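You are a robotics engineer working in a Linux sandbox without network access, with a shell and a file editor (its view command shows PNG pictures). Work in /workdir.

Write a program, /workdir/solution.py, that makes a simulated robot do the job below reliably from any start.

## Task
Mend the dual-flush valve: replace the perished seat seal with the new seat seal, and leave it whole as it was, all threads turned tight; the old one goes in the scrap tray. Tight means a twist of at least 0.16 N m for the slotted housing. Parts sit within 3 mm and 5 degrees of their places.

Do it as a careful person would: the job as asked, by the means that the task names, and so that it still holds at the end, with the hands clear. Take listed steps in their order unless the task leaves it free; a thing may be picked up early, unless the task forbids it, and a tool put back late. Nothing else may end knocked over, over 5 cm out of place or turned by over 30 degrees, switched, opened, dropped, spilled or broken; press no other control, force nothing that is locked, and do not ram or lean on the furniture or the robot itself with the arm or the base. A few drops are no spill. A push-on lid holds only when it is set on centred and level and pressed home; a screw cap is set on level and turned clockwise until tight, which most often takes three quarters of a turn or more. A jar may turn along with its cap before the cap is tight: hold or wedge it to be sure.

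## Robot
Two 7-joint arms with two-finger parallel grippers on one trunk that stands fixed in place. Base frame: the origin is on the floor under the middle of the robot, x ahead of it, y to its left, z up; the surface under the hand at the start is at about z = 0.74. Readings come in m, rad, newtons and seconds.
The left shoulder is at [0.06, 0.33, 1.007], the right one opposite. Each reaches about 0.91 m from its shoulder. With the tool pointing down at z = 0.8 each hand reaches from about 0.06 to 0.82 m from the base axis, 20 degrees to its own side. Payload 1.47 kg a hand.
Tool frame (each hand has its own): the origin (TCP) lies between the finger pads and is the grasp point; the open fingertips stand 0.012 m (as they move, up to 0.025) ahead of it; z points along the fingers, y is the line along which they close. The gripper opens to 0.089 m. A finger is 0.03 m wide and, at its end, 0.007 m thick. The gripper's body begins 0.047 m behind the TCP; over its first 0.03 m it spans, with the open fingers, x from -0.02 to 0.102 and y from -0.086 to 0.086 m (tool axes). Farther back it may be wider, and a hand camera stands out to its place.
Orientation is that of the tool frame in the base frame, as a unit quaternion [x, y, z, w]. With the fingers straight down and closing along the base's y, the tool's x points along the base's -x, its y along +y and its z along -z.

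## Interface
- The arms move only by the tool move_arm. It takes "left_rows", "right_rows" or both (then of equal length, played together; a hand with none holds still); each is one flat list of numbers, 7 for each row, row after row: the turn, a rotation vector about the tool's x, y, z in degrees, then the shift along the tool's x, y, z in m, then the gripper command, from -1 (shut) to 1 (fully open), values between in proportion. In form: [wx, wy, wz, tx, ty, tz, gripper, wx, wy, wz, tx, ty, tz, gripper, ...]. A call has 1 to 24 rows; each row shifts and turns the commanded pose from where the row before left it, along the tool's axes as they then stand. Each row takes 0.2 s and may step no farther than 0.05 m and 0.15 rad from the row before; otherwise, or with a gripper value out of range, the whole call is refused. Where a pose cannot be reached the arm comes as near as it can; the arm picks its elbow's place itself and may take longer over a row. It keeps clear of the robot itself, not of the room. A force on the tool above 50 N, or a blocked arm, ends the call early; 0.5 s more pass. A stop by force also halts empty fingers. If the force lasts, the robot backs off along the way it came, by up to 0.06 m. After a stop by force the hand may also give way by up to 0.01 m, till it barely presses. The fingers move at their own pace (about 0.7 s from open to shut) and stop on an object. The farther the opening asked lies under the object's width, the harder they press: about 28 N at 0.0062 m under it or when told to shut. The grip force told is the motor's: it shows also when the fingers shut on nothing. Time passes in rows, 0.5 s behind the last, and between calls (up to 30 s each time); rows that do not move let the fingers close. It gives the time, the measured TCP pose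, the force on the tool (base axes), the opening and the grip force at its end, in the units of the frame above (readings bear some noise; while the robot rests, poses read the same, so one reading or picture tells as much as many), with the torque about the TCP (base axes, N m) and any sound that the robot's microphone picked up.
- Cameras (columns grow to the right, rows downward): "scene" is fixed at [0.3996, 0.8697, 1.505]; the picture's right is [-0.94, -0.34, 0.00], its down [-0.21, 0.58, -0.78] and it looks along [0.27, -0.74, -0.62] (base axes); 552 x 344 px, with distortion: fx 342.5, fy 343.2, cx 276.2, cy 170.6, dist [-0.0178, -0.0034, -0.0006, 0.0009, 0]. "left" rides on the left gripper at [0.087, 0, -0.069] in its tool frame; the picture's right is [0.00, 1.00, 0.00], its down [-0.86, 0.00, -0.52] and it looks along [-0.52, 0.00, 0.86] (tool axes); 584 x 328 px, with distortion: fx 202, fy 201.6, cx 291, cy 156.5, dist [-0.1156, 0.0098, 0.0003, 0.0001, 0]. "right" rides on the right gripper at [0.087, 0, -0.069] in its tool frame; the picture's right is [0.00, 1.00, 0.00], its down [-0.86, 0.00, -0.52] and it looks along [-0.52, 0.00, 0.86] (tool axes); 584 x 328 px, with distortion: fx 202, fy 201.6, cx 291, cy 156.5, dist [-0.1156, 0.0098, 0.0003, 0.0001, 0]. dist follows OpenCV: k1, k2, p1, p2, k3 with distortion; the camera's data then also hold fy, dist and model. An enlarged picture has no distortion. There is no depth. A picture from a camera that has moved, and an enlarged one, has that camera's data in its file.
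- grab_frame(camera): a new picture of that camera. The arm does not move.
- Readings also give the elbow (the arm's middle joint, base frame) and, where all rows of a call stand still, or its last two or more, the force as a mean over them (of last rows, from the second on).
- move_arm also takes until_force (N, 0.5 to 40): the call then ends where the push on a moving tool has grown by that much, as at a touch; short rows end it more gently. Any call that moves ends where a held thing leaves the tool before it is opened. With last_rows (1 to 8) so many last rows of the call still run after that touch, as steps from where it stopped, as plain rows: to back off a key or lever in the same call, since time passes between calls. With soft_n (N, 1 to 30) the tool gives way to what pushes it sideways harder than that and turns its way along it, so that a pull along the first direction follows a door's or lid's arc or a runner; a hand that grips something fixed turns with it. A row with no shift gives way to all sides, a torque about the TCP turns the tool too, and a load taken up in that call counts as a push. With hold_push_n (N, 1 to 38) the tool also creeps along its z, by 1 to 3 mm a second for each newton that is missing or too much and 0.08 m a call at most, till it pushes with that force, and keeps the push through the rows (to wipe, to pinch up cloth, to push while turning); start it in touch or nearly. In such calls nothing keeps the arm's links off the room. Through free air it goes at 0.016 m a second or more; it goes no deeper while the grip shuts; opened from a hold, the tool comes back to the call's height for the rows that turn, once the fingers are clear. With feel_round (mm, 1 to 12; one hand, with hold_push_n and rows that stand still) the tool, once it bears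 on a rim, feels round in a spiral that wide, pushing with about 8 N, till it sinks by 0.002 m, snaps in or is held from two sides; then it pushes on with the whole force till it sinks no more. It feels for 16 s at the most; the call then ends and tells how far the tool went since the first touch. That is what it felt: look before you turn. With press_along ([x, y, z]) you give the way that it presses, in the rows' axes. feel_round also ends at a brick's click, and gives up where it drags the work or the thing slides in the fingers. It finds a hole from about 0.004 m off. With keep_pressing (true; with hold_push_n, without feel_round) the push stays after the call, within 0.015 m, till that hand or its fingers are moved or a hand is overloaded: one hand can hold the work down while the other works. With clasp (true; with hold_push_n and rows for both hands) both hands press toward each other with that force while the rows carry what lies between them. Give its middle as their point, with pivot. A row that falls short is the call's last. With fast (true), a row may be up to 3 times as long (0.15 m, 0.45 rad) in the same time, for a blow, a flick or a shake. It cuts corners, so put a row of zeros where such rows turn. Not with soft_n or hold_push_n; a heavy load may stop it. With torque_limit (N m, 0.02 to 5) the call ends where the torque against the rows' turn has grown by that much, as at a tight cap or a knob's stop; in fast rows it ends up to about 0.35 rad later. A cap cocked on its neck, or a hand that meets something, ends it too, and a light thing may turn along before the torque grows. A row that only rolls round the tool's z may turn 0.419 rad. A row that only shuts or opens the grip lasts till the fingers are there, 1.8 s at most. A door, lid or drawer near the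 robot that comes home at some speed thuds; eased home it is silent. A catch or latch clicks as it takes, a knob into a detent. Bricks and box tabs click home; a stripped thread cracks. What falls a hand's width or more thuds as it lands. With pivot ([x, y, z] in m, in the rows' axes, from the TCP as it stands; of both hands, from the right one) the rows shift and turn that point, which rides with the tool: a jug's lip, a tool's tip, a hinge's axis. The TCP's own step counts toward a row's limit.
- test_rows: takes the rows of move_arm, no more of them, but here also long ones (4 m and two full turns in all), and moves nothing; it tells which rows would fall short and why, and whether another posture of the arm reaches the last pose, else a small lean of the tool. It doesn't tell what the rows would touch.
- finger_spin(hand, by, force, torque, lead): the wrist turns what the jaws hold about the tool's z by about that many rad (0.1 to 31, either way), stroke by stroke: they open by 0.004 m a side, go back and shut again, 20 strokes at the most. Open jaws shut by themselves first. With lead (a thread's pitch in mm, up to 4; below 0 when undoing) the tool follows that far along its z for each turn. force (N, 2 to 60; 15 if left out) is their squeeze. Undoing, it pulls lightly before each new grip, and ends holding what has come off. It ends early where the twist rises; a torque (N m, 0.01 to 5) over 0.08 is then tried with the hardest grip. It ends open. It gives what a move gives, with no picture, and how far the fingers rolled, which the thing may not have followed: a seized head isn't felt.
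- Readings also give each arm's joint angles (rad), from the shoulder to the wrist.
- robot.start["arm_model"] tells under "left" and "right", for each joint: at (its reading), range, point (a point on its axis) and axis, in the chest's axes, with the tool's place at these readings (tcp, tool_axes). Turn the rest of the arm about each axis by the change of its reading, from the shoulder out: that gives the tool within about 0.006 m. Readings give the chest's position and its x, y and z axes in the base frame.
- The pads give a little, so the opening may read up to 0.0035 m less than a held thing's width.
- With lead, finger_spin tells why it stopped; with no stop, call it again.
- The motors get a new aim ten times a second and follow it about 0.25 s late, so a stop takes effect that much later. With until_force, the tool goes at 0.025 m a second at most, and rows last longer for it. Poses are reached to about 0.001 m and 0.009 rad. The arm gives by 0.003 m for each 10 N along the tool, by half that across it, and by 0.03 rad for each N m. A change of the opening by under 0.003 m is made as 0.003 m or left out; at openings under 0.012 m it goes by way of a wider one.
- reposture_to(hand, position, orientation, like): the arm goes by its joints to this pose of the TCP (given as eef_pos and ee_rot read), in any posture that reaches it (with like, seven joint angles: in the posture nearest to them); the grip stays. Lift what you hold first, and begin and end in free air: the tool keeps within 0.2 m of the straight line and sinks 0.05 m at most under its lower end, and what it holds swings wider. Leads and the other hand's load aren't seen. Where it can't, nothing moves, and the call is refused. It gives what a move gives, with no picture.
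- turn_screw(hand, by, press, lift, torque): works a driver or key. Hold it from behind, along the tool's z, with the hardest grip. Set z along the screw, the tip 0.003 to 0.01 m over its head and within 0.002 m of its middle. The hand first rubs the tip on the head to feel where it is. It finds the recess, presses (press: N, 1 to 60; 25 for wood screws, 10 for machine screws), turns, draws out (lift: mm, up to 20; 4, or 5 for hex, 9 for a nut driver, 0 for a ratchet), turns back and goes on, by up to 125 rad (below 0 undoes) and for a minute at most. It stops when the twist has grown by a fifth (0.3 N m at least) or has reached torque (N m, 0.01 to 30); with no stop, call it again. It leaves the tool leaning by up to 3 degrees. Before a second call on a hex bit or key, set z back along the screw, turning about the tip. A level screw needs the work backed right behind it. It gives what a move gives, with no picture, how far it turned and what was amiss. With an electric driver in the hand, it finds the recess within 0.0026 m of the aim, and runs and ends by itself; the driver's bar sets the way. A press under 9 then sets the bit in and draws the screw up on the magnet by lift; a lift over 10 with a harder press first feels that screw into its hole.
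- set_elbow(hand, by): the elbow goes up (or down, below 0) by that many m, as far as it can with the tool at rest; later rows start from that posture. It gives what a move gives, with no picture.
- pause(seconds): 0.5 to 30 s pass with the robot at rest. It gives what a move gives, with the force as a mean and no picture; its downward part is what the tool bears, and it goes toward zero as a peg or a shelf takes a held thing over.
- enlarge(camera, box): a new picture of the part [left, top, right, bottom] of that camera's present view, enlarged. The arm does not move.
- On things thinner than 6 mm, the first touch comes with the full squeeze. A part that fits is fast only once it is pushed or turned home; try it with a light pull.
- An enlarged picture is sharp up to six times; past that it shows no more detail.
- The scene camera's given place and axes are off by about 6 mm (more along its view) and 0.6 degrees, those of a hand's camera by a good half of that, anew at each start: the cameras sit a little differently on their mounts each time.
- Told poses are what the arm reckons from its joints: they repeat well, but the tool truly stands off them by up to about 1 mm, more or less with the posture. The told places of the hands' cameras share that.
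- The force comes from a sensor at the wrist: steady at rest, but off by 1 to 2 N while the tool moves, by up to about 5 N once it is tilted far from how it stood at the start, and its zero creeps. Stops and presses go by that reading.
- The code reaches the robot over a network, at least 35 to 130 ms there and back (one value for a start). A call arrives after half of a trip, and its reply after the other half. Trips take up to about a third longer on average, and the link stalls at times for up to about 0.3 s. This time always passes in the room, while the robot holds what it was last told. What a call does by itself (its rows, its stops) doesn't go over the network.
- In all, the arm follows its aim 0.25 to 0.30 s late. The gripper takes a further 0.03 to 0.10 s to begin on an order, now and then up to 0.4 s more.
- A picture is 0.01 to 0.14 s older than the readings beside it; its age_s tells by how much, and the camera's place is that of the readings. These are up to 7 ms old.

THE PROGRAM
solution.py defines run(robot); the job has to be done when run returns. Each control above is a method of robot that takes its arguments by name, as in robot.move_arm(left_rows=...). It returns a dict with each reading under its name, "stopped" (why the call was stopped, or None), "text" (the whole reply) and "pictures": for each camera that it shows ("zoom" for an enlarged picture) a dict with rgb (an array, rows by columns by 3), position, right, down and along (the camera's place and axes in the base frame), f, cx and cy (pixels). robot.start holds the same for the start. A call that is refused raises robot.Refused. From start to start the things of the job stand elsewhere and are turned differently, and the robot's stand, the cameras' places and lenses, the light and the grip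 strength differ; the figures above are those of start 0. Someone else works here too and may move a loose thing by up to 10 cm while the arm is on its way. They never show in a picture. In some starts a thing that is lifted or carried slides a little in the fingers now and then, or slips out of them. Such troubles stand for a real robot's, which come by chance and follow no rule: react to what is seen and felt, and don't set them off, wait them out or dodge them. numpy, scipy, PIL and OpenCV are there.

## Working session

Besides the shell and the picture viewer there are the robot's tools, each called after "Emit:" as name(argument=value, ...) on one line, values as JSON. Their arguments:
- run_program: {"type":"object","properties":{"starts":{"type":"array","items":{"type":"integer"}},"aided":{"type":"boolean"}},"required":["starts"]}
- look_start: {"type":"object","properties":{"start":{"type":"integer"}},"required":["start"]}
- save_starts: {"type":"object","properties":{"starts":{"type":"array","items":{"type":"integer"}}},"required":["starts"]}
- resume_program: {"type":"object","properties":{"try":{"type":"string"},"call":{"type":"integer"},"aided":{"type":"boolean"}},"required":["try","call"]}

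Start 0 reads:
t: 0.0
left_eef_pos: [0.3685, 0.2793, 1.189]
left_ee_rot: [0.0, 1.0, 0.0, 0.0]
left_contact_force: [0.0, 0.0, 0.0]
left_ft_torque: [0.0, 0.0, 0.0]
left_finger_gap: 0.0888
left_gripper_force: 0.1
left_joint angles: [1.365, -0.714, -0.649, 1.805, -0.435, 1.909, -2.452]
left_elbow: [0.0581, 0.494, 1.256]
right_eef_pos: [0.3864, -0.063, 1.1758]
right_ee_rot: [0.0, 1.0, 0.0, 0.0]
right_contact_force: [0.0, 0.0, 0.0]
right_ft_torque: [0.0, 0.0, 0.0]
right_finger_gap: 0.0888
right_gripper_force: 0.0
right_joint angles: [0.595, -0.127, 0.08, 1.576, 0.01, 1.693, -2.466]
right_elbow: [0.0701, -0.3181, 1.3039]
chest position: [0.0001, 0.0, 1.0068]
chest axes: [[1.0, 0.0, 0.0], [0.0, 1.0, 0.0], [0.0, 0.0, 1.0]]
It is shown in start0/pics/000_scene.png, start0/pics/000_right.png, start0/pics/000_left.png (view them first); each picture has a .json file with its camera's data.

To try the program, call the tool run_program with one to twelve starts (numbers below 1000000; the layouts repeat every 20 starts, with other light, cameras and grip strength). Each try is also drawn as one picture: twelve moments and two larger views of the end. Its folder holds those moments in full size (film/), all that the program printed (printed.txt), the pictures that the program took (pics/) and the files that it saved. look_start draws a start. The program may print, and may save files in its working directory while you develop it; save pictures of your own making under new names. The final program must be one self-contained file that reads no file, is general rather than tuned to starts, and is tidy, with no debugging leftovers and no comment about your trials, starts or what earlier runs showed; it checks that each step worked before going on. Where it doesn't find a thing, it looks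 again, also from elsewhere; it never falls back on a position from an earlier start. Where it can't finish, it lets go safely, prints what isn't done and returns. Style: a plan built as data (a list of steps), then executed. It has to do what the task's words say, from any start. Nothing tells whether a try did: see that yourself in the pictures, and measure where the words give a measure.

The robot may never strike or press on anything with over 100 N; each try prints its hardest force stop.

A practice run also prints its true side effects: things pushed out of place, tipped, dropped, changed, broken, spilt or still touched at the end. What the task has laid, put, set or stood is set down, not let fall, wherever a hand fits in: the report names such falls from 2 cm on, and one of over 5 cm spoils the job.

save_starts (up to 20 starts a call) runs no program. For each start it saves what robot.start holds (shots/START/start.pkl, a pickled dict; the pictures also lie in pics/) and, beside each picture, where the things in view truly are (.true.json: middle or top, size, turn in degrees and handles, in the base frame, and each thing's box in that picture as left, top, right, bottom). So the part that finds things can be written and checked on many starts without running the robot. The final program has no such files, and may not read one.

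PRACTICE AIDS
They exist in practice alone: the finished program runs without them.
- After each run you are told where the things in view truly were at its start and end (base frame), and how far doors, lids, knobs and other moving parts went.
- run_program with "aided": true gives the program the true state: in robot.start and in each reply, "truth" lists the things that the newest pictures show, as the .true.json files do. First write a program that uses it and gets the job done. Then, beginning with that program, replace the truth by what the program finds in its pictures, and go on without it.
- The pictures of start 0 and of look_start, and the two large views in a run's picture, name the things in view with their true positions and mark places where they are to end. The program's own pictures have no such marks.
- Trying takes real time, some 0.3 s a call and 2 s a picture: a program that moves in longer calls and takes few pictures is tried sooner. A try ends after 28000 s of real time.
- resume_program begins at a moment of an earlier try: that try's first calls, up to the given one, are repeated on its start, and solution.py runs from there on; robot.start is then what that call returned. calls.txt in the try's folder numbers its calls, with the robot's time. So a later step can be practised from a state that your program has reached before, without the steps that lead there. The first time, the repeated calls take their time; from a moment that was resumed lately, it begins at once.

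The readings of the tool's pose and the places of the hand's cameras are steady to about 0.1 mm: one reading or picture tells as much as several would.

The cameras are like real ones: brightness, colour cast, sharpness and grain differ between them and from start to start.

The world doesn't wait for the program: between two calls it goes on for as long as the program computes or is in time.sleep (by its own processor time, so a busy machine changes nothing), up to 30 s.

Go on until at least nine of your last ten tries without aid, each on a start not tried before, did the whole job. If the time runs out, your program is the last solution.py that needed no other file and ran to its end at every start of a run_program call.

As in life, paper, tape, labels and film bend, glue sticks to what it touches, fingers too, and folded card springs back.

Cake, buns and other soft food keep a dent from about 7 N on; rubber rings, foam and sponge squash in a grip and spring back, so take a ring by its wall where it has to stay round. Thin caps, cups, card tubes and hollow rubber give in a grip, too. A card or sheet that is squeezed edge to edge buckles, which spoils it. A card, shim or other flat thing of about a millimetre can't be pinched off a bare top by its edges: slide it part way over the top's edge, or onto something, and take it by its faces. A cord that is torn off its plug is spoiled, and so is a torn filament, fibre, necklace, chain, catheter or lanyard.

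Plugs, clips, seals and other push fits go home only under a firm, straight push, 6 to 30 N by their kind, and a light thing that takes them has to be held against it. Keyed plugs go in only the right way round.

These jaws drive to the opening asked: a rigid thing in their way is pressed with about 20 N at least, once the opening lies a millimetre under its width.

```bash
cd /workdir; ls -laR . | head -50; for f in start0/pics/*.json; do echo $f; cat $f; echo; done; nproc; free -g; python3 -c "import cv2, numpy, scipy; print(cv2.__version__, numpy.__version__, scipy.__version__)"
```

```text
.:
total 16
drwxr-xr-x  4 agent agent 4096 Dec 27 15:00 .
drwxr-xr-x 22 root  root  4096 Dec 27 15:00 ..
drwxr-xr-x  2 agent agent 4096 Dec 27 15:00 pics
drwxr-xr-x  3 agent agent 4096 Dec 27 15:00 start0

./pics:
total 8
drwxr-xr-x 2 agent agent 4096 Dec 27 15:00 .
drwxr-xr-x 4 agent agent 4096 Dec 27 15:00 ..

./start0:
total 12
drwxr-xr-x 3 agent agent 4096 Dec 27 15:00 .
drwxr-xr-x 4 agent agent 4096 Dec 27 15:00 ..
drwxr-xr-x 2 agent agent 4096 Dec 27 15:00 pics

./start0/pics:
total 796
drwxr-xr-x 2 agent agent   4096 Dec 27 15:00 .
drwxr-xr-x 3 agent agent   4096 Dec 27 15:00 ..
-rw-r--r-- 1 agent agent    275 Jan  1  1970 000_left.json
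-rw-r--r-- 1 agent agent 259280 Jan  1  1970 000_left.png
-rw-r--r-- 1 agent agent    275 Jan  1  1970 000_right.json
-rw-r--r-- 1 agent agent 232830 Jan  1  1970 000_right.png
-rw-r--r-- 1 agent agent    278 Jan  1  1970 000_scene.json
-rw-r--r-- 1 agent agent 297269 Jan  1  1970 000_scene.png
start0/pics/000_left.json
{"position": [0.2818, 0.2785, 1.2589], "right": [0.0014, 1.0, -0.0006], "down": [0.8561, -0.0008, 0.5168], "along": [0.5168, -0.0012, -0.8561], "f": 202.0, "cx": 291.0, "cy": 156.5, "fy": 201.6, "dist": [-0.1156, 0.0098, 0.0003, 0.0001, 0], "model": "radial", "age_s": 0.039}
start0/pics/000_right.json
{"position": [0.2992, -0.0632, 1.2457], "right": [0.0008, 1.0, -0.001], "down": [0.8562, -0.0001, 0.5166], "along": [0.5166, -0.0012, -0.8562], "f": 202.0, "cx": 291.0, "cy": 156.5, "fy": 201.6, "dist": [-0.1156, 0.0098, 0.0003, 0.0001, 0], "model": "radial", "age_s": 0.028}
start0/pics/000_scene.json
{"position": [0.3996, 0.8697, 1.505], "right": [-0.9411, -0.3382, 0.0], "down": [-0.2098, 0.5838, -0.7844], "along": [0.2652, -0.7382, -0.6203], "f": 342.5, "cx": 276.2, "cy": 170.6, "fy": 343.2, "dist": [-0.0178, -0.0034, -0.0006, 0.0009, 0], "model": "radial", "age_s": 0.083}
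2
               total        used        free      shared  buff/cache   available
Mem:               3           0           3           0           0           3
Swap:              0           0           0
4.12.0 2.3.5 1.16.1
```

View /workdir/start0/pics/000_scene.png

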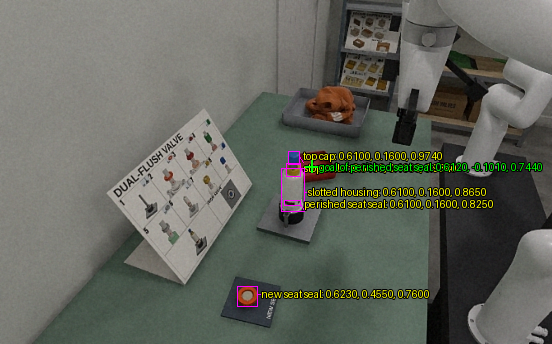

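View /workdir/start0/pics/000_right.png

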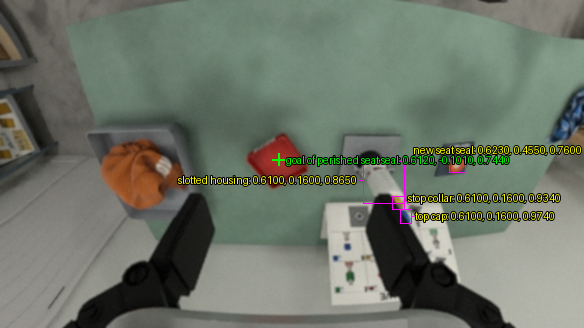

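View /workdir/start0/pics/000_left.png

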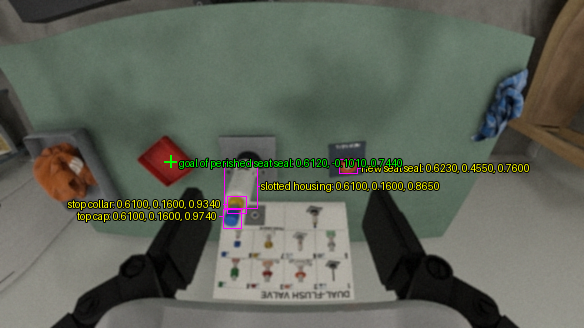

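Emit:
save_starts(starts=[0,1,2,3,4,5,6,7,8,9,10,11,12,13,14,15,16,17,18,19])

```text
shots/0: start.pkl, pics/000_scene.true.json, pics/000_right.true.json, pics/000_left.true.json
shots/1: start.pkl, pics/000_scene.true.json, pics/000_right.true.json, pics/000_left.true.json
shots/2: start.pkl, pics/000_scene.true.json, pics/000_right.true.json, pics/000_left.true.json
shots/3: start.pkl, pics/000_scene.true.json, pics/000_right.true.json, pics/000_left.true.json
shots/4: start.pkl, pics/000_scene.true.json, pics/000_right.true.json, pics/000_left.true.json
shots/5: start.pkl, pics/000_scene.true.json, pics/000_right.true.json, pics/000_left.true.json
shots/6: start.pkl, pics/000_scene.true.json, pics/000_right.true.json, pics/000_left.true.json
shots/7: start.pkl, pics/000_scene.true.json, pics/000_right.true.json, pics/000_left.true.json
shots/8: start.pkl, pics/000_scene.true.json, pics/000_right.true.json, pics/000_left.true.json
shots/9: start.pkl, pics/000_scene.true.json, pics/000_right.true.json, pics/000_left.true.json
shots/10: start.pkl, pics/000_scene.true.json, pics/000_right.true.json, pics/000_left.true.json
shots/11: start.pkl, pics/000_scene.true.json, pics/000_right.true.json, pics/000_left.true.json
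shots/12: start.pkl, pics/000_scene.true.json, pics/000_right.true.json, pics/000_left.true.json
shots/13: start.pkl, pics/000_scene.true.json, pics/000_right.true.json, pics/000_left.true.json
shots/14: start.pkl, pics/000_scene.true.json, pics/000_right.true.json, pics/000_left.true.json
shots/15: start.pkl, pics/000_scene.true.json, pics/000_right.true.json, pics/000_left.true.json
shots/16: start.pkl, pics/000_scene.true.json, pics/000_right.true.json, pics/000_left.true.json
shots/17: start.pkl, pics/000_scene.true.json, pics/000_right.true.json, pics/000_left.true.json
shots/18: start.pkl, pics/000_scene.true.json, pics/000_right.true.json, pics/000_left.true.json
shots/19: start.pkl, pics/000_scene.true.json, pics/000_right.true.json, pics/000_left.true.json
```

```bash
cd /workdir; ls shots/0 shots/0/pics; cat shots/0/pics/000_scene.true.json; echo; cat shots/0/pics/000_left.true.json; python3 -c "
import pickle
d=pickle.load(open('shots/0/start.pkl','rb'))
for k,v in d.items():
    if k=='pictures':
        for c,p in v.items():
            print(c,{a:(b if a!='rgb' else b.shape) for a,b in p.items()})
    else: print(k,v)
"
```

```text
shots/0:
pics
start.pkl

shots/0/pics:
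000_left.json
000_left.png
000_left.true.json
000_right.json
000_right.png
000_right.true.json
000_scene.json
000_scene.png
000_scene.true.json
{"time_s": 0.0, "things": [{"name": "new seat seal", "centre": [0.623, 0.455, 0.76], "size": [0.048, 0.048, 0.008], "yaw": -83.0, "tilt": 0, "foot_top_z": [0.756, 0.764], "box": [237, 286, 257, 306]}, {"name": "stop collar", "centre": [0.61, 0.16, 0.934], "size": [0.038, 0.038, 0.018], "yaw": -90.0, "tilt": 0, "foot_top_z": [0.925, 0.943], "box": [286, 163, 300, 176]}, {"name": "slotted housing", "centre": [0.61, 0.16, 0.865], "size": [0.059, 0.059, 0.12], "yaw": -90.0, "tilt": 0, "foot_top_z": [0.805, 0.925], "box": [281, 168, 304, 211]}, {"name": "top cap", "centre": [0.61, 0.16, 0.974], "size": [0.031, 0.031, 0.022], "yaw": -90.0, "tilt": 0, "foot_top_z": [0.963, 0.985], "box": [288, 151, 299, 164]}, {"name": "perished seat seal", "centre": [0.61, 0.16, 0.825], "size": [0.048, 0.048, 0.008], "yaw": -90.0, "tilt": 0, "foot_top_z": [0.821, 0.829], "box": [284, 200, 300, 205]}, {"name": "scrap", "top": [0.612, -0.101, 0.744], "size": [0.124, 0.124], "yaw": -57.0}]}
{"time_s": 0.0, "things": [{"name": "new seat seal", "centre": [0.623, 0.455, 0.76], "size": [0.048, 0.048, 0.008], "yaw": -83.0, "tilt": 0, "foot_top_z": [0.756, 0.764], "box": [339, 159, 357, 173]}, {"name": "stop collar", "centre": [0.61, 0.16, 0.934], "size": [0.038, 0.038, 0.018], "yaw": -90.0, "tilt": 0, "foot_top_z": [0.925, 0.943], "box": [227, 196, 246, 213]}, {"name": "slotted housing", "centre": [0.61, 0.16, 0.865], "size": [0.059, 0.059, 0.12], "yaw": -90.0, "tilt": 0, "foot_top_z": [0.805, 0.925], "box": [224, 163, 257, 208]}, {"name": "top cap", "centre": [0.61, 0.16, 0.974], "size": [0.031, 0.031, 0.022], "yaw": -90.0, "tilt": 0, "foot_top_z": [0.963, 0.985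], "box": [223, 209, 241, 228]}, {"name": "perished seat seal", "centre": [0.61, 0.16, 0.825], "size": [0.048, 0.048, 0.008], "yaw": -90.0, "tilt": 0, "foot_top_z": [0.821, 0.829]}, {"name": "scrap", "top": [0.612, -0.101, 0.744], "size": [0.124, 0.124], "yaw": -57.0}]}stopped None
text t: 0.0
left_eef_pos: [0.3685, 0.2793, 1.189]
left_ee_rot: [0.0, 1.0, 0.0, 0.0]
left_contact_force: [0.0, 0.0, 0.0]
left_ft_torque: [0.0, 0.0, 0.0]
left_finger_gap: 0.0888
left_gripper_force: 0.1
left_joint angles: [1.365, -0.714, -0.649, 1.805, -0.435, 1.909, -2.452]
left_elbow: [0.0581, 0.494, 1.256]
right_eef_pos: [0.3864, -0.063, 1.1758]
right_ee_rot: [0.0, 1.0, 0.0, 0.0]
right_contact_force: [0.0, 0.0, 0.0]
right_ft_torque: [0.0, 0.0, 0.0]
right_finger_gap: 0.0888
right_gripper_force: 0.0
right_joint angles: [0.595, -0.127, 0.08, 1.576, 0.01, 1.693, -2.466]
right_elbow: [0.0701, -0.3181, 1.3039]
chest position: [0.0001, 0.0, 1.0068]
chest axes: [[1.0, 0.0, 0.0], [0.0, 1.0, 0.0], [0.0, 0.0, 1.0]]
t 0.0
left_eef_pos [0.3685, 0.2793, 1.189]
left_ee_rot [0.0, 1.0, 0.0, 0.0]
left_contact_force [0.0, 0.0, 0.0]
left_ft_torque [0.0, 0.0, 0.0]
left_finger_gap 0.0888
left_gripper_force 0.1
left_joint angles [1.365, -0.714, -0.649, 1.805, -0.435, 1.909, -2.452]
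left_elbow [0.0581, 0.494, 1.256]
right_eef_pos [0.3864, -0.063, 1.1758]
right_ee_rot [0.0, 1.0, 0.0, 0.0]
right_contact_force [0.0, 0.0, 0.0]
right_ft_torque [0.0, 0.0, 0.0]
right_finger_gap 0.0888
right_gripper_force 0.0
right_joint angles [0.595, -0.127, 0.08, 1.576, 0.01, 1.693, -2.466]
right_elbow [0.0701, -0.3181, 1.3039]
chest position [0.0001, 0.0, 1.0068]
chest axes [[1.0, 0.0, 0.0], [0.0, 1.0, 0.0], [0.0, 0.0, 1.0]]
scene {'position': array([0.3996, 0.8697, 1.505 ]), 'right': array([-0.9411, -0.3382,  0.    ]), 'down': array([-0.2098,  0.5838, -0.7844]), 'along': array([ 0.2652, -0.7382, -0.6203]), 'f': 342.5, 'cx': 276.2, 'cy': 170.6, 'fy': 343.2, 'dist': array([-0.0178, -0.0034, -0.0006,  0.0009,  0.    ]), 'model': 'radial', 'age_s': 0.083, 'rgb': (344, 552, 3)}
right {'position': array([ 0.2992, -0.0632,  1.2457]), 'right': array([ 8.e-04,  1.e+00, -1.e-03]), 'down': array([ 8.562e-01, -1.000e-04,  5.166e-01]), 'along': array([ 0.5166, -0.0012, -0.8562]), 'f': 202.0, 'cx': 291.0, 'cy': 156.5, 'fy': 201.6, 'dist': array([-1.156e-01,  9.800e-03,  3.000e-04,  1.000e-04,  0.000e+00]), 'model': 'radial', 'age_s': 0.028, 'rgb': (328, 584, 3)}
left {'position': array([0.2818, 0.2785, 1.2589]), 'right': array([ 1.4e-03,  1.0e+00, -6.0e-04]), 'down': array([ 8.561e-01, -8.000e-04,  5.168e-01]), 'along': array([ 0.5168, -0.0012, -0.8561]), 'f': 202.0, 'cx': 291.0, 'cy': 156.5, 'fy': 201.6, 'dist': array([-1.156e-01,  9.800e-03,  3.000e-04,  1.000e-04,  0.000e+00]), 'model': 'radial', 'age_s': 0.039, 'rgb': (328, 584, 3)}
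arm_model {'left': {'at': [1.36415, -0.71454, -0.64961, 1.80519, -0.43406, 1.90974, -2.45149], 'range': [[-3.05433, 3.05433], [-2.02458, 2.05949], [-3.05433, 3.05433], [-0.05236, 3.15905], [-3.05433, 3.05433], [-1.65806, 3.10669], [-3.05433, 3.05433]], 'point': [[0.06, 0.33, 0.0], [0.06, 0.33, 0.0], [0.0206, 0.5179, 0.2213], [0.0582, 0.4935, 0.2487], [0.3099, 0.3277, 0.4288], [0.3099, 0.3277, 0.4288], [0.3685, 0.2793, 0.3317]], 'axis': [[0.0, 0.0, -1.0], [0.9787, 0.2052, 0.0], [0.1344, -0.6413, -0.7554], [0.6856, 0.6106, -0.3963], [-0.7271, 0.6009, -0.332], [0.637, 0.7709, 0.0004], [0.0002, -0.0006, 1.0]], 'slides': [False, False, False, False, False, False, False], 'tcp': [0.3685, 0.2794, 0.1819], 'tool_axes': [[-1.0, 0.0005, 0.0002], [0.0005, 1.0, 0.0006], [-0.0002, 0.0006, -1.0]]}, 'right': {'at': [0.59586, -0.12706, 0.07959, 1.57603, 0.0103, 1.69262, -2.46545], 'range': [[-3.05433, 3.05433], [-2.02458, 2.05949], [-3.05433, 3.05433], [-0.05236, 3.15905], [-3.05433, 3.05433], [-1.65806, 3.10669], [-3.05433, 3.05433]], 'point': [[0.06, -0.33, 0.0], [0.06, -0.33, 0.0], [0.0293, -0.3508, 0.2906], [0.0699, -0.3183, 0.2973], [0.3272, -0.1108, 0.4157], [0.3272, -0.1108, 0.4157], [0.3865, -0.0632, 0.3187]], 'axis': [[0.0, 0.0, 1.0], [-0.5612, 0.8277, 0.0], [-0.1049, -0.0712, 0.9919], [-0.6247, 0.7808, -0.0101], [0.7743, 0.6211, 0.1212], [-0.6257, 0.78, 0.0001], [-0.0002, -0.0001, -1.0]], 'slides': [False, False, False, False, False, False, False], 'tcp': [0.3865, -0.0633, 0.1689], 'tool_axes': [[-1.0, 0.0001, 0.0002], [0.0001, 1.0, -0.0001], [-0.0002, -0.0001, -1.0]]}}
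```

```bash
cd /workdir; cat > lay.py <<'E'
import json,pickle,glob
for s in range(20):
    T={}
    for c in ['scene','left','right']:
        for t in json.load(open(f'shots/{s}/pics/000_{c}.true.json'))['things']:
            T.setdefault(t['name'],t)
    d=pickle.load(open(f'shots/{s}/start.pkl','rb'))
    print(s,'L',d['left_eef_pos'],'R',d['right_eef_pos'],'scene',d['pictures']['scene']['position'], 'chest',d['chest position'])
    for n,t in T.items():
        print('    ',n,t.get('centre',t.get('top')),t['size'],t['yaw'],t.get('foot_top_z'))
E
python3 lay.py
python3 -c "
from PIL import Image
for c,(w,h) in {'scene':(552,344),'left':(584,328),'right':(584,328)}.items():
  for k in range(2):
    M=Image.new('RGB',(w*3,h*4))
    for i in range(10):
        M.paste(Image.open(f'shots/{k*10+i}/pics/000_{c}.png'),((i%3)*w,(i//3)*h))
    M.save(f'pics/m_{c}{k}.png')
"
```

```text
0 L [0.3685, 0.2793, 1.189] R [0.3864, -0.063, 1.1758] scene [0.3996 0.8697 1.505 ] chest [0.0001, 0.0, 1.0068]
     new seat seal [0.623, 0.455, 0.76] [0.048, 0.048, 0.008] -83.0 [0.756, 0.764]
     stop collar [0.61, 0.16, 0.934] [0.038, 0.038, 0.018] -90.0 [0.925, 0.943]
     slotted housing [0.61, 0.16, 0.865] [0.059, 0.059, 0.12] -90.0 [0.805, 0.925]
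     top cap [0.61, 0.16, 0.974] [0.031, 0.031, 0.022] -90.0 [0.963, 0.985]
     perished seat seal [0.61, 0.16, 0.825] [0.048, 0.048, 0.008] -90.0 [0.821, 0.829]
     scrap [0.612, -0.101, 0.744] [0.124, 0.124] -57.0 None
1 L [0.3914, 0.0124, 1.1844] R [0.3289, -0.3254, 1.1769] scene [ 0.3628 -0.3713  1.9041] chest [-0.0001, -0.0001, 1.007]
     new seat seal [0.684, 0.12, 0.76] [0.048, 0.048, 0.008] -103.0 [0.756, 0.764]
     stop collar [0.66, -0.19, 0.934] [0.038, 0.038, 0.018] -90.0 [0.925, 0.943]
     slotted housing [0.66, -0.19, 0.865] [0.059, 0.059, 0.12] -90.0 [0.805, 0.925]
     top cap [0.66, -0.19, 0.974] [0.031, 0.031, 0.022] -90.0 [0.963, 0.985]
     scrap [0.666, -0.514, 0.744] [0.124, 0.124] -127.0 None
2 L [0.3052, 0.0977, 1.2508] R [0.3311, -0.2087, 1.2682] scene [ 0.3748 -0.347   1.8803] chest [0.0001, 0.0, 1.0071]
     new seat seal [0.599, 0.245, 0.76] [0.048, 0.048, 0.008] -64.0 [0.756, 0.764]
     stop collar [0.61, -0.04, 0.934] [0.038, 0.038, 0.018] -90.0 [0.925, 0.943]
     slotted housing [0.61, -0.04, 0.865] [0.059, 0.059, 0.12] -90.0 [0.805, 0.925]
     top cap [0.61, -0.04, 0.974] [0.031, 0.031, 0.022] -90.0 [0.963, 0.985]
     scrap [0.649, -0.351, 0.744] [0.124, 0.124] -115.0 None
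3 L [0.3707, 0.1271, 1.1927] R [0.337, -0.1999, 1.2417] scene [ 0.1644 -0.73    1.4941] chest [-0.0, -0.0, 1.0069]
     new seat seal [0.608, 0.276, 0.76] [0.048, 0.048, 0.008] -63.0 [0.756, 0.764]
     stop collar [0.61, -0.04, 0.934] [0.038, 0.038, 0.018] -90.0 [0.925, 0.943]
     slotted housing [0.61, -0.04, 0.865] [0.059, 0.059, 0.12] -90.0 [0.805, 0.925]
     top cap [0.61, -0.04, 0.974] [0.031, 0.031, 0.022] -90.0 [0.963, 0.985]
     perished seat seal [0.61, -0.04, 0.825] [0.048, 0.048, 0.008] -90.0 [0.821, 0.829]
     scrap [0.659, -0.313, 0.744] [0.124, 0.124] -70.0 None
4 L [0.3822, 0.0854, 1.2182] R [0.3065, -0.2427, 1.2268] scene [ 0.2846 -0.2185  1.8555] chest [0.0, -0.0003, 1.007]
     new seat seal [0.676, 0.093, 0.76] [0.048, 0.048, 0.008] -84.0 [0.756, 0.764]
     stop collar [0.66, -0.19, 0.934] [0.038, 0.038, 0.018] -90.0 [0.925, 0.943]
     slotted housing [0.66, -0.19, 0.865] [0.059, 0.059, 0.12] -90.0 [0.805, 0.925]
     top cap [0.66, -0.19, 0.974] [0.031, 0.031, 0.022] -90.0 [0.963, 0.985]
     scrap [0.68, -0.416, 0.744] [0.124, 0.124] -89.0 None
5 L [0.3033, 0.2479, 1.1964] R [0.3114, -0.0761, 1.2673] scene [ 0.2512 -0.2452  2.1418] chest [0.0, -0.0, 1.0069]
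     new seat seal [0.623, 0.428, 0.76] [0.048, 0.048, 0.008] -80.0 [0.756, 0.764]
     stop collar [0.61, 0.16, 0.934] [0.038, 0.038, 0.018] -90.0 [0.925, 0.943]
     slotted housing [0.61, 0.16, 0.865] [0.059, 0.059, 0.12] -90.0 [0.805, 0.925]
     top cap [0.61, 0.16, 0.974] [0.031, 0.031, 0.022] -90.0 [0.963, 0.985]
     scrap [0.593, -0.108, 0.744] [0.124, 0.124] -75.0 None
6 L [0.3151, -0.0562, 1.1661] R [0.4167, -0.5181, 1.1716] scene [ 0.3549 -0.1698  1.8563] chest [0.0, -0.0, 1.007]
     new seat seal [0.654, -0.029, 0.76] [0.048, 0.048, 0.008] -91.0 [0.756, 0.764]
     stop collar [0.61, -0.34, 0.934] [0.038, 0.038, 0.018] -90.0 [0.925, 0.943]
     slotted housing [0.61, -0.34, 0.865] [0.059, 0.059, 0.12] -90.0 [0.805, 0.925]
     top cap [0.61, -0.34, 0.974] [0.031, 0.031, 0.022] -90.0 [0.963, 0.985]
     scrap [0.592, -0.584, 0.744] [0.124, 0.124] -75.0 None
7 L [0.3347, 0.2032, 1.1737] R [0.3669, -0.1372, 1.1764] scene [ 0.3616 -0.2655  1.862 ] chest [0.0002, -0.0, 1.0071]
     new seat seal [0.642, 0.372, 0.76] [0.048, 0.048, 0.008] -82.0 [0.756, 0.764]
     stop collar [0.61, 0.06, 0.934] [0.038, 0.038, 0.018] -90.0 [0.925, 0.943]
     slotted housing [0.61, 0.06, 0.865] [0.059, 0.059, 0.12] -90.0 [0.805, 0.925]
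     top cap [0.61, 0.06, 0.974] [0.031, 0.031, 0.022] -90.0 [0.963, 0.985]
     scrap [0.657, -0.233, 0.744] [0.124, 0.124] -59.0 None
8 L [0.3759, 0.1106, 1.232] R [0.3175, -0.2296, 1.2647] scene [ 0.3579 -0.1044  1.8741] chest [-0.0, -0.0001, 1.0071]
     new seat seal [0.659, 0.198, 0.76] [0.048, 0.048, 0.008] -94.0 [0.756, 0.764]
     stop collar [0.66, -0.09, 0.934] [0.038, 0.038, 0.018] -90.0 [0.925, 0.943]
     slotted housing [0.66, -0.09, 0.865] [0.059, 0.059, 0.12] -90.0 [0.805, 0.925]
     top cap [0.66, -0.09, 0.974] [0.031, 0.031, 0.022] -90.0 [0.963, 0.985]
     scrap [0.647, -0.344, 0.744] [0.124, 0.124] -64.0 None
9 L [0.3584, 0.1583, 1.2468] R [0.3636, -0.1451, 1.1751] scene [0.3237 0.0638 1.846 ] chest [-0.0001, 0.0002, 1.0071]
     new seat seal [0.634, 0.261, 0.76] [0.048, 0.048, 0.008] -99.0 [0.756, 0.764]
     stop collar [0.61, -0.04, 0.934] [0.038, 0.038, 0.018] -90.0 [0.925, 0.943]
     slotted housing [0.61, -0.04, 0.865] [0.059, 0.059, 0.12] -90.0 [0.805, 0.925]
     top cap [0.61, -0.04, 0.974] [0.031, 0.031, 0.022] -90.0 [0.963, 0.985]
     scrap [0.617, -0.266, 0.744] [0.124, 0.124] -74.0 None
10 L [0.3182, 0.0335, 1.1409] R [0.3161, -0.2317, 1.2574] scene [ 0.3063 -0.3859  1.8519] chest [-0.0, -0.0001, 1.0071]
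     new seat seal [0.651, 0.123, 0.76] [0.048, 0.048, 0.008] -93.0 [0.756, 0.764]
     stop collar [0.66, -0.19, 0.934] [0.038, 0.038, 0.018] -90.0 [0.925, 0.943]
     slotted housing [0.66, -0.19, 0.865] [0.059, 0.059, 0.12] -90.0 [0.805, 0.925]
     top cap [0.66, -0.19, 0.974] [0.031, 0.031, 0.022] -90.0 [0.963, 0.985]
     scrap [0.672, -0.462, 0.744] [0.124, 0.124] -83.0 None
11 L [0.3575, 0.1597, 1.1704] R [0.3741, -0.1155, 1.1886] scene [ 0.3437 -0.1252  1.8286] chest [-0.0001, 0.0, 1.0069]
     new seat seal [0.625, 0.311, 0.76] [0.048, 0.048, 0.008] -71.0 [0.756, 0.764]
     stop collar [0.61, 0.06, 0.934] [0.038, 0.038, 0.018] -90.0 [0.925, 0.943]
     slotted housing [0.61, 0.06, 0.865] [0.059, 0.059, 0.12] -90.0 [0.805, 0.925]
     top cap [0.61, 0.06, 0.974] [0.031, 0.031, 0.022] -90.0 [0.963, 0.985]
     scrap [0.628, -0.193, 0.744] [0.124, 0.124] -88.0 None
12 L [0.3249, 0.3295, 1.2012] R [0.3188, 0.0293, 1.1405] scene [0.2956 0.3029 1.8899] chest [-0.0002, -0.0, 1.0069]
     new seat seal [0.623, 0.573, 0.76] [0.048, 0.048, 0.008] -108.0 [0.756, 0.764]
     stop collar [0.61, 0.26, 0.934] [0.038, 0.038, 0.018] -90.0 [0.925, 0.943]
     slotted housing [0.61, 0.26, 0.865] [0.059, 0.059, 0.12] -90.0 [0.805, 0.925]
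     top cap [0.61, 0.26, 0.974] [0.031, 0.031, 0.022] -90.0 [0.963, 0.985]
     scrap [0.673, 0.003, 0.744] [0.124, 0.124] -80.0 None
13 L [0.2544, 0.1938, 1.261] R [0.3153, -0.0576, 1.2249] scene [ 0.253  -0.0973  2.2415] chest [0.0, 0.0, 1.007]
     new seat seal [0.723, 0.448, 0.76] [0.048, 0.048, 0.008] -121.0 [0.756, 0.764]
     stop collar [0.71, 0.16, 0.934] [0.038, 0.038, 0.018] -90.0 [0.925, 0.943]
     slotted housing [0.71, 0.16, 0.865] [0.059, 0.059, 0.12] -90.0 [0.805, 0.925]
     top cap [0.71, 0.16, 0.974] [0.031, 0.031, 0.022] -90.0 [0.963, 0.985]
     scrap [0.703, -0.156, 0.744] [0.124, 0.124] -112.0 None
14 L [0.3576, 0.162, 1.1933] R [0.3377, -0.1986, 1.2081] scene [ 0.168  -0.7084  1.4433] chest [0.0, -0.0001, 1.0071]
     new seat seal [0.597, 0.278, 0.76] [0.048, 0.048, 0.008] -55.0 [0.756, 0.764]
     stop collar [0.61, -0.04, 0.934] [0.038, 0.038, 0.018] -90.0 [0.925, 0.943]
     slotted housing [0.61, -0.04, 0.865] [0.059, 0.059, 0.12] -90.0 [0.805, 0.925]
     top cap [0.61, -0.04, 0.974] [0.031, 0.031, 0.022] -90.0 [0.963, 0.985]
     perished seat seal [0.61, -0.04, 0.825] [0.048, 0.048, 0.008] -90.0 [0.821, 0.829]
     scrap [0.653, -0.28, 0.744] [0.124, 0.124] -89.0 None
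15 L [0.3687, 0.1321, 1.2257] R [0.3407, -0.193, 1.2539] scene [ 0.2227 -0.3218  2.1859] chest [0.0, -0.0001, 1.007]
     new seat seal [0.664, 0.16, 0.76] [0.048, 0.048, 0.008] -109.0 [0.756, 0.764]
     stop collar [0.66, -0.09, 0.934] [0.038, 0.038, 0.018] -90.0 [0.925, 0.943]
     slotted housing [0.66, -0.09, 0.865] [0.059, 0.059, 0.12] -90.0 [0.805, 0.925]
     top cap [0.66, -0.09, 0.974] [0.031, 0.031, 0.022] -90.0 [0.963, 0.985]
     scrap [0.686, -0.385, 0.744] [0.124, 0.124] -80.0 None
16 L [0.3776, 0.103, 1.233] R [0.3241, -0.2198, 1.2706] scene [ 0.3474 -0.1465  1.8702] chest [-0.0, -0.0002, 1.0069]
     new seat seal [0.613, 0.221, 0.76] [0.048, 0.048, 0.008] -112.0 [0.756, 0.764]
     stop collar [0.61, -0.09, 0.934] [0.038, 0.038, 0.018] -90.0 [0.925, 0.943]
     slotted housing [0.61, -0.09, 0.865] [0.059, 0.059, 0.12] -90.0 [0.805, 0.925]
     top cap [0.61, -0.09, 0.974] [0.031, 0.031, 0.022] -90.0 [0.963, 0.985]
     scrap [0.605, -0.351, 0.744] [0.124, 0.124] -94.0 None
17 L [0.3039, 0.1009, 1.2607] R [0.3525, -0.1709, 1.261] scene [-0.0645 -1.0489  2.1848] chest [0.0, 0.0001, 1.0069]
     new seat seal [0.696, 0.205, 0.76] [0.048, 0.048, 0.008] -103.0 [0.756, 0.764]
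     stop collar [0.66, -0.09, 0.934] [0.038, 0.038, 0.018] -90.0 [0.925, 0.943]
     slotted housing [0.66, -0.09, 0.865] [0.059, 0.059, 0.12] -90.0 [0.805, 0.925]
     top cap [0.66, -0.09, 0.974] [0.031, 0.031, 0.022] -90.0 [0.963, 0.985]
     scrap [0.647, -0.354, 0.744] [0.124, 0.124] -95.0 None
18 L [0.4332, 0.2391, 1.1918] R [0.3633, -0.1466, 1.181] scene [ 0.2069 -0.9832  1.6605] chest [-0.0002, 0.0, 1.007]
     new seat seal [0.646, 0.307, 0.76] [0.048, 0.048, 0.008] -70.0 [0.756, 0.764]
     stop collar [0.61, 0.01, 0.934] [0.038, 0.038, 0.018] -90.0 [0.925, 0.943]
     slotted housing [0.61, 0.01, 0.865] [0.059, 0.059, 0.12] -90.0 [0.805, 0.925]
     top cap [0.61, 0.01, 0.974] [0.031, 0.031, 0.022] -90.0 [0.963, 0.985]
     perished seat seal [0.61, 0.01, 0.825] [0.048, 0.048, 0.008] -90.0 [0.821, 0.829]
     scrap [0.594, -0.237, 0.744] [0.124, 0.124] -67.0 None
19 L [0.3179, 0.0388, 1.1413] R [0.3133, -0.2358, 1.2634] scene [ 0.2913 -0.2991  1.8756] chest [0.0001, -0.0, 1.007]
     new seat seal [0.658, 0.099, 0.76] [0.048, 0.048, 0.008] -81.0 [0.756, 0.764]
     stop collar [0.66, -0.19, 0.934] [0.038, 0.038, 0.018] -90.0 [0.925, 0.943]
     slotted housing [0.66, -0.19, 0.865] [0.059, 0.059, 0.12] -90.0 [0.805, 0.925]
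     top cap [0.66, -0.19, 0.974] [0.031, 0.031, 0.022] -90.0 [0.963, 0.985]
     scrap [0.641, -0.515, 0.744] [0.124, 0.124] -76.0 None
```

View /workdir/pics/m_scene0.png

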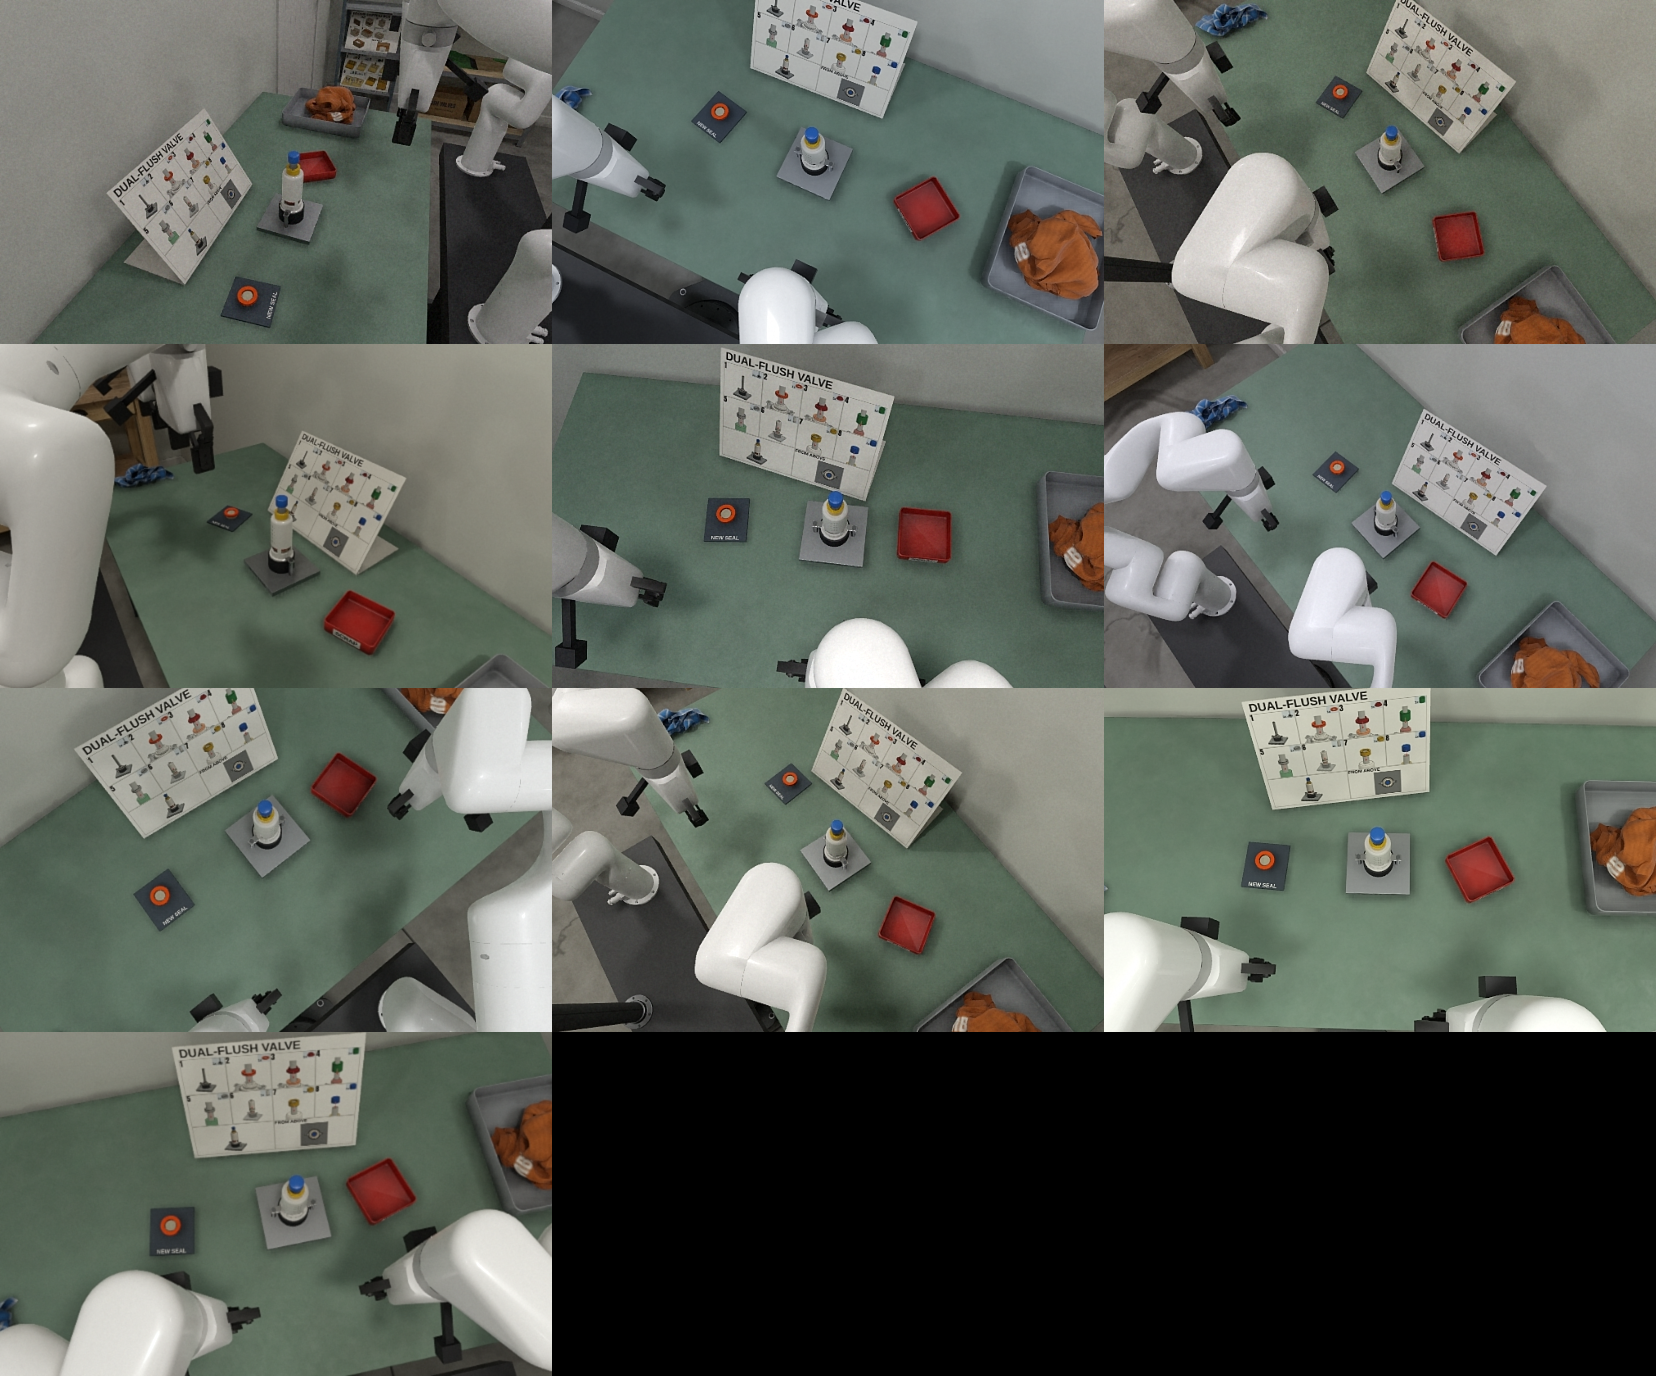

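```bash
cd /workdir; mkdir -p dev; cat > dev/lib.py <<'E'
import numpy as np, cv2, math
from scipy.spatial.transform import Rotation as Rot
from PIL import Image
DOWN=np.array([[-1.,0,0],[0,1,0],[0,0,-1]])
def ori(yaw=0,pitch=0):
    # yaw about base z (deg), pitch>0: fingers lean forward (+x)
    return Rot.from_euler('z',yaw,degrees=True).as_matrix()@Rot.from_euler('y',-pitch,degrees=True).as_matrix()@DOWN
class Bot:
    def __init__(s,robot):
        s.r=robot; s.last=robot.start; s.grip={'left':1.,'right':1.}; s.n=0
    def pose(s,h):
        return np.array(s.last[h+'_eef_pos']),Rot.from_quat(s.last[h+'_ee_rot']).as_matrix()
    def call(s,name,**k):
        r=getattr(s.r,name)(**k)
        if 'left_eef_pos' in r: s.last=r
        return r
    def rows(s,h,p,R,step=0.04,astep=0.13,p0=None,R0=None,g=None):
        if p0 is None: p0,R0=s.pose(h)
        if R is None: R=R0
        if g is None: g=s.grip[h]
        p=np.array(p,float)
        rv=Rot.from_matrix(R0.T@R).as_rotvec()
        n=max(1,int(math.ceil(max(np.linalg.norm(p-p0)/step,np.linalg.norm(rv)/astep))))
        out=[];Rc=R0
        for i in range(n):
            out.append(list(np.degrees(rv/n))+list(Rc.T@(p-p0)/n)+[g])
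            Rc=Rc@Rot.from_rotvec(rv/n).as_matrix()
        return out
    def play(s,h,rows,**k):
        for i in range(0,len(rows),24):
            r=s.call('move_arm',**{h+'_rows':[float(x) for row in rows[i:i+24] for x in row]},**k)
            if r['stopped']: print('STOP',r['stopped']); break
        return r
    def go(s,h,p,R=None,step=0.04,**k):
        r=s.play(h,s.rows(h,p,R,step),**k)
        return r
    def setgrip(s,h,gap,n=1):
        s.grip[h]=float(np.clip(gap/0.089*2-1,-1,1))
        return s.play(h,[[0]*6+[s.grip[h]]]*n)
    def show(s,h,tag=''):
        l=s.last
        print(tag,'t',l['t'],'pos',l[h+'_eef_pos'],'rot',l[h+'_ee_rot'],'F',l[h+'_contact_force'],'T',l[h+'_ft_torque'],'gap',l[h+'_finger_gap'],'gf',l[h+'_gripper_force'],'stopped',l['stopped'])
    def pic(s,cam):
        return s.r.grab_frame(camera=cam)['pictures'][cam]
    def zoom(s,cam,box):
        return s.r.enlarge(camera=cam,box=[int(round(b)) for b in box])['pictures']['zoom']
    def zoom_at(s,cam,pic,P,half):
        u,v=project(pic,np.array([P]))[0]
        H,W=pic['rgb'].shape[:2]
        hw=half*W/H
        u=np.clip(u,hw,W-hw); v=np.clip(v,half,H-half)
        return s.zoom(cam,[u-hw,v-half,u+hw,v+half])
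def project(pic,P):
    P=np.asarray(P,float)-pic['position']
    z=P@pic['along']; x=P@pic['right']/z; y=P@pic['down']/z
    d=pic.get('dist')
    if d is not None:
        r2=x*x+y*y; k=1+d[0]*r2+d[1]*r2**2+d[4]*r2**3
        x,y=x*k+2*d[2]*x*y+d[3]*(r2+2*x*x),y*k+d[2]*(r2+2*y*y)+2*d[3]*x*y
    return np.stack([pic['f']*x+pic['cx'],pic.get('fy',pic['f'])*y+pic['cy']],-1)
E
cat > dev/e1.py <<'E'
def run(robot):
    b=Bot(robot)
    V=np.array([0.61,0.16,0.0])
    r=b.go('right',[0.35,-0.25,1.15])
    print(r['text']); print(r.keys(), r['pictures'].keys())
    b.go('left',[0.66,0.28,1.10],ori(0,25)); b.show('left')
    p=b.pic('left')
    z=b.zoom('left',[100,0,500,230]); print({k:(v if k!='rgb' else v.shape) for k,v in z.items()})
    for bx in ([150,40,300,130],[290,40,440,130],[150,110,300,200],[290,110,440,200]):
        b.zoom('left',bx)
    b.go('left',[0.45,0.28,1.10],ori(0,25)); b.show('left')
    b.go('left',[0.50,0.16,0.98],ori(0,30)); b.show('left')
    p=b.pic('left')
    b.zoom_at('left',p,[0.61,0.16,0.86],100)
    b.zoom_at('left',p,[0.61,0.16,0.80],45)
    b.zoom_at('left',p,[0.61,0.16,0.94],45)
    b.zoom('scene',[240,140,350,250])
    b.zoom('scene',[100,105,260,290])
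E
cat dev/lib.py dev/e1.py > solution.py
```

```text
(no output)
```

Emit:
run_program(starts=[0], aided=true)

```text
start 0: the program ran to its end; ended at 9 s after 16 calls; force stops 0; side effects: none; picture: runs/002_start0/film.png
truly, at the start (base frame, m): new seat seal middle [0.623, 0.455, 0.76], turned -83.0 degrees; stop collar middle [0.61, 0.16, 0.934], turned -90.0 degrees; slotted housing middle [0.61, 0.16, 0.865], turned -90.0 degrees; top cap middle [0.61, 0.16, 0.974], turned -90.0 degrees; perished seat seal middle [0.61, 0.16, 0.825], turned -90.0 degrees; scrap top [0.612, -0.101, 0.744], turned -57.0 degrees
truly, at the end (base frame, m): new seat seal middle [0.623, 0.455, 0.76], turned -83.0 degrees; lift disc middle [0.61, 0.16, 0.837], turned -90.0 degrees; stop collar middle [0.61, 0.16, 0.934], turned -90.0 degrees; slotted housing middle [0.61, 0.16, 0.865], turned -90.0 degrees; top cap middle [0.61, 0.16, 0.974], turned -90.0 degrees; perished seat seal middle [0.61, 0.16, 0.825], turned -90.0 degrees; scrap top [0.612, -0.101, 0.744], turned -57.0 degrees; repair stand middle [0.61, 0.16, 0.859], turned -90.0 degrees; scrap tray middle [0.612, -0.101, 0.757], turned -57.0 degrees; new seal board middle [0.613, 0.454, 0.75], turned -83.0 degrees; dual-flush valve leaflet middle [0.883, 0.263, 0.873], turned -91.0 degrees
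t: 2.4
left_eef_pos: [0.3685, 0.2792, 1.189]
left_ee_rot: [0.0, 1.0, 0.0, 0.0]
left_contact_force: [0.2, -0.3, 0.3]
left_ft_torque: [0.06, 0.02, 0.01]
left_finger_gap: 0.0888
left_gripper_force: 0.0
left_joint angles: [1.365, -0.714, -0.649, 1.805, -0.435, 1.909, -2.452]
left_elbow: [0.058, 0.493, 1.256]
right_eef_pos: [0.3502, -0.2501, 1.1501]
right_ee_rot: [0.0, 1.0, 0.0, 0.0]
right_contact_force: [0.3, 0.2, -0.2]
right_ft_torque: [-0.03, 0.04, 0.0]
right_finger_gap: 0.0888
right_gripper_force: 0.0
right_joint angles: [0.489, -0.557, -0.143, 2.014, -0.075, 1.679, -2.782]
right_elbow: [-0.034, -0.3892, 1.283]
right joints allow a turn about the tool's z of: [6.283, -1.745]
chest position: [0.0001, 0.0, 1.0068]
chest axes: [[1.0, 0.0, 0.0], [0.0, 1.0, 0.0], [0.0, 0.0, 1.0]]
dict_keys(['stopped', 'text', 't', 'left_eef_pos', 'left_ee_rot', 'left_contact_force', 'left_ft_torque', 'left_finger_gap', 'left_gripper_force', 'left_joint angles', 'left_elbow', 'right_eef_pos', 'right_ee_rot', 'right_contact_force', 'right_ft_torque', 'right_finger_gap', 'right_gripper_force', 'right_joint angles', 'right_elbow', "right joints allow a turn about the tool's z of", 'chest position', 'chest axes', 'truth', 'pictures']) dict_keys([])
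 t 4.7 pos [0.6596, 0.2794, 1.1001] rot [0.0, 0.977, 0.002, 0.214] F [0.3, -0.5, 0.3] T [0.05, 0.04, 0.02] gap 0.0888 gf 0.1 stopped None
{'position': array([0.5522, 0.2792, 1.127 ]), 'right': array([-0.0011,  1.    ,  0.0014]), 'down': array([ 5.583e-01, -6.000e-04,  8.296e-01]), 'along': array([ 0.8297,  0.0017, -0.5583]), 'f': 218.8, 'cx': 272.6, 'cy': 230.9, 'age_s': 0.044, 'rgb': (327, 584, 3)}
 t 7.1 pos [0.4503, 0.2808, 1.0989] rot [0.0, 0.976, -0.002, 0.219] F [-0.1, -0.2, 1.1] T [0.03, 0.04, 0.01] gap 0.0888 gf 0.2 stopped None
 t 8.8 pos [0.5002, 0.1602, 0.98] rot [-0.001, 0.966, 0.002, 0.258] F [-0.1, -0.2, 0.2] T [0.03, -0.02, 0.0] gap 0.0888 gf 0.0 stopped None
```

```bash
cd /workdir; ls -R runs/002_start0; cat runs/002_start0/calls.txt
```

```text
runs/002_start0:
calls.txt
film
film.png
pics
printed.txt
solution.py

runs/002_start0/film:
00_0s.png
01_0s.png
02_0s.png
03_5s.png
04_5s.png
05_5s.png
06_5s.png
07_5s.png
08_5s.png
09_9s.png
10_9s.png
11_9s.png

runs/002_start0/pics:
000_left.json
000_left.png
000_right.json
000_right.png
000_scene.json
000_scene.png
003_left.json
003_left.png
004_zoom.json
004_zoom.png
005_zoom.json
005_zoom.png
006_zoom.json
006_zoom.png
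007_zoom.json
007_zoom.png
009_zoom.json
009_zoom.png
012_left.json
012_left.png
013_zoom.json
013_zoom.png
014_zoom.json
014_zoom.png
015_zoom.json
015_zoom.png
016_zoom.json
016_zoom.png
017_zoom.json
017_zoom.png
1 2.4 s move_arm
2 4.7 s move_arm
3 4.7 s grab_frame
4 4.8 s enlarge
5 4.9 s enlarge
6 5.0 s enlarge
7 5.1 s enlarge
8 5.1 s enlarge
9 7.1 s move_arm
10 8.8 s move_arm
11 8.8 s grab_frame
12 8.9 s enlarge
13 9.0 s enlarge
14 9.1 s enlarge
15 9.2 s enlarge
16 9.2 s enlarge
```

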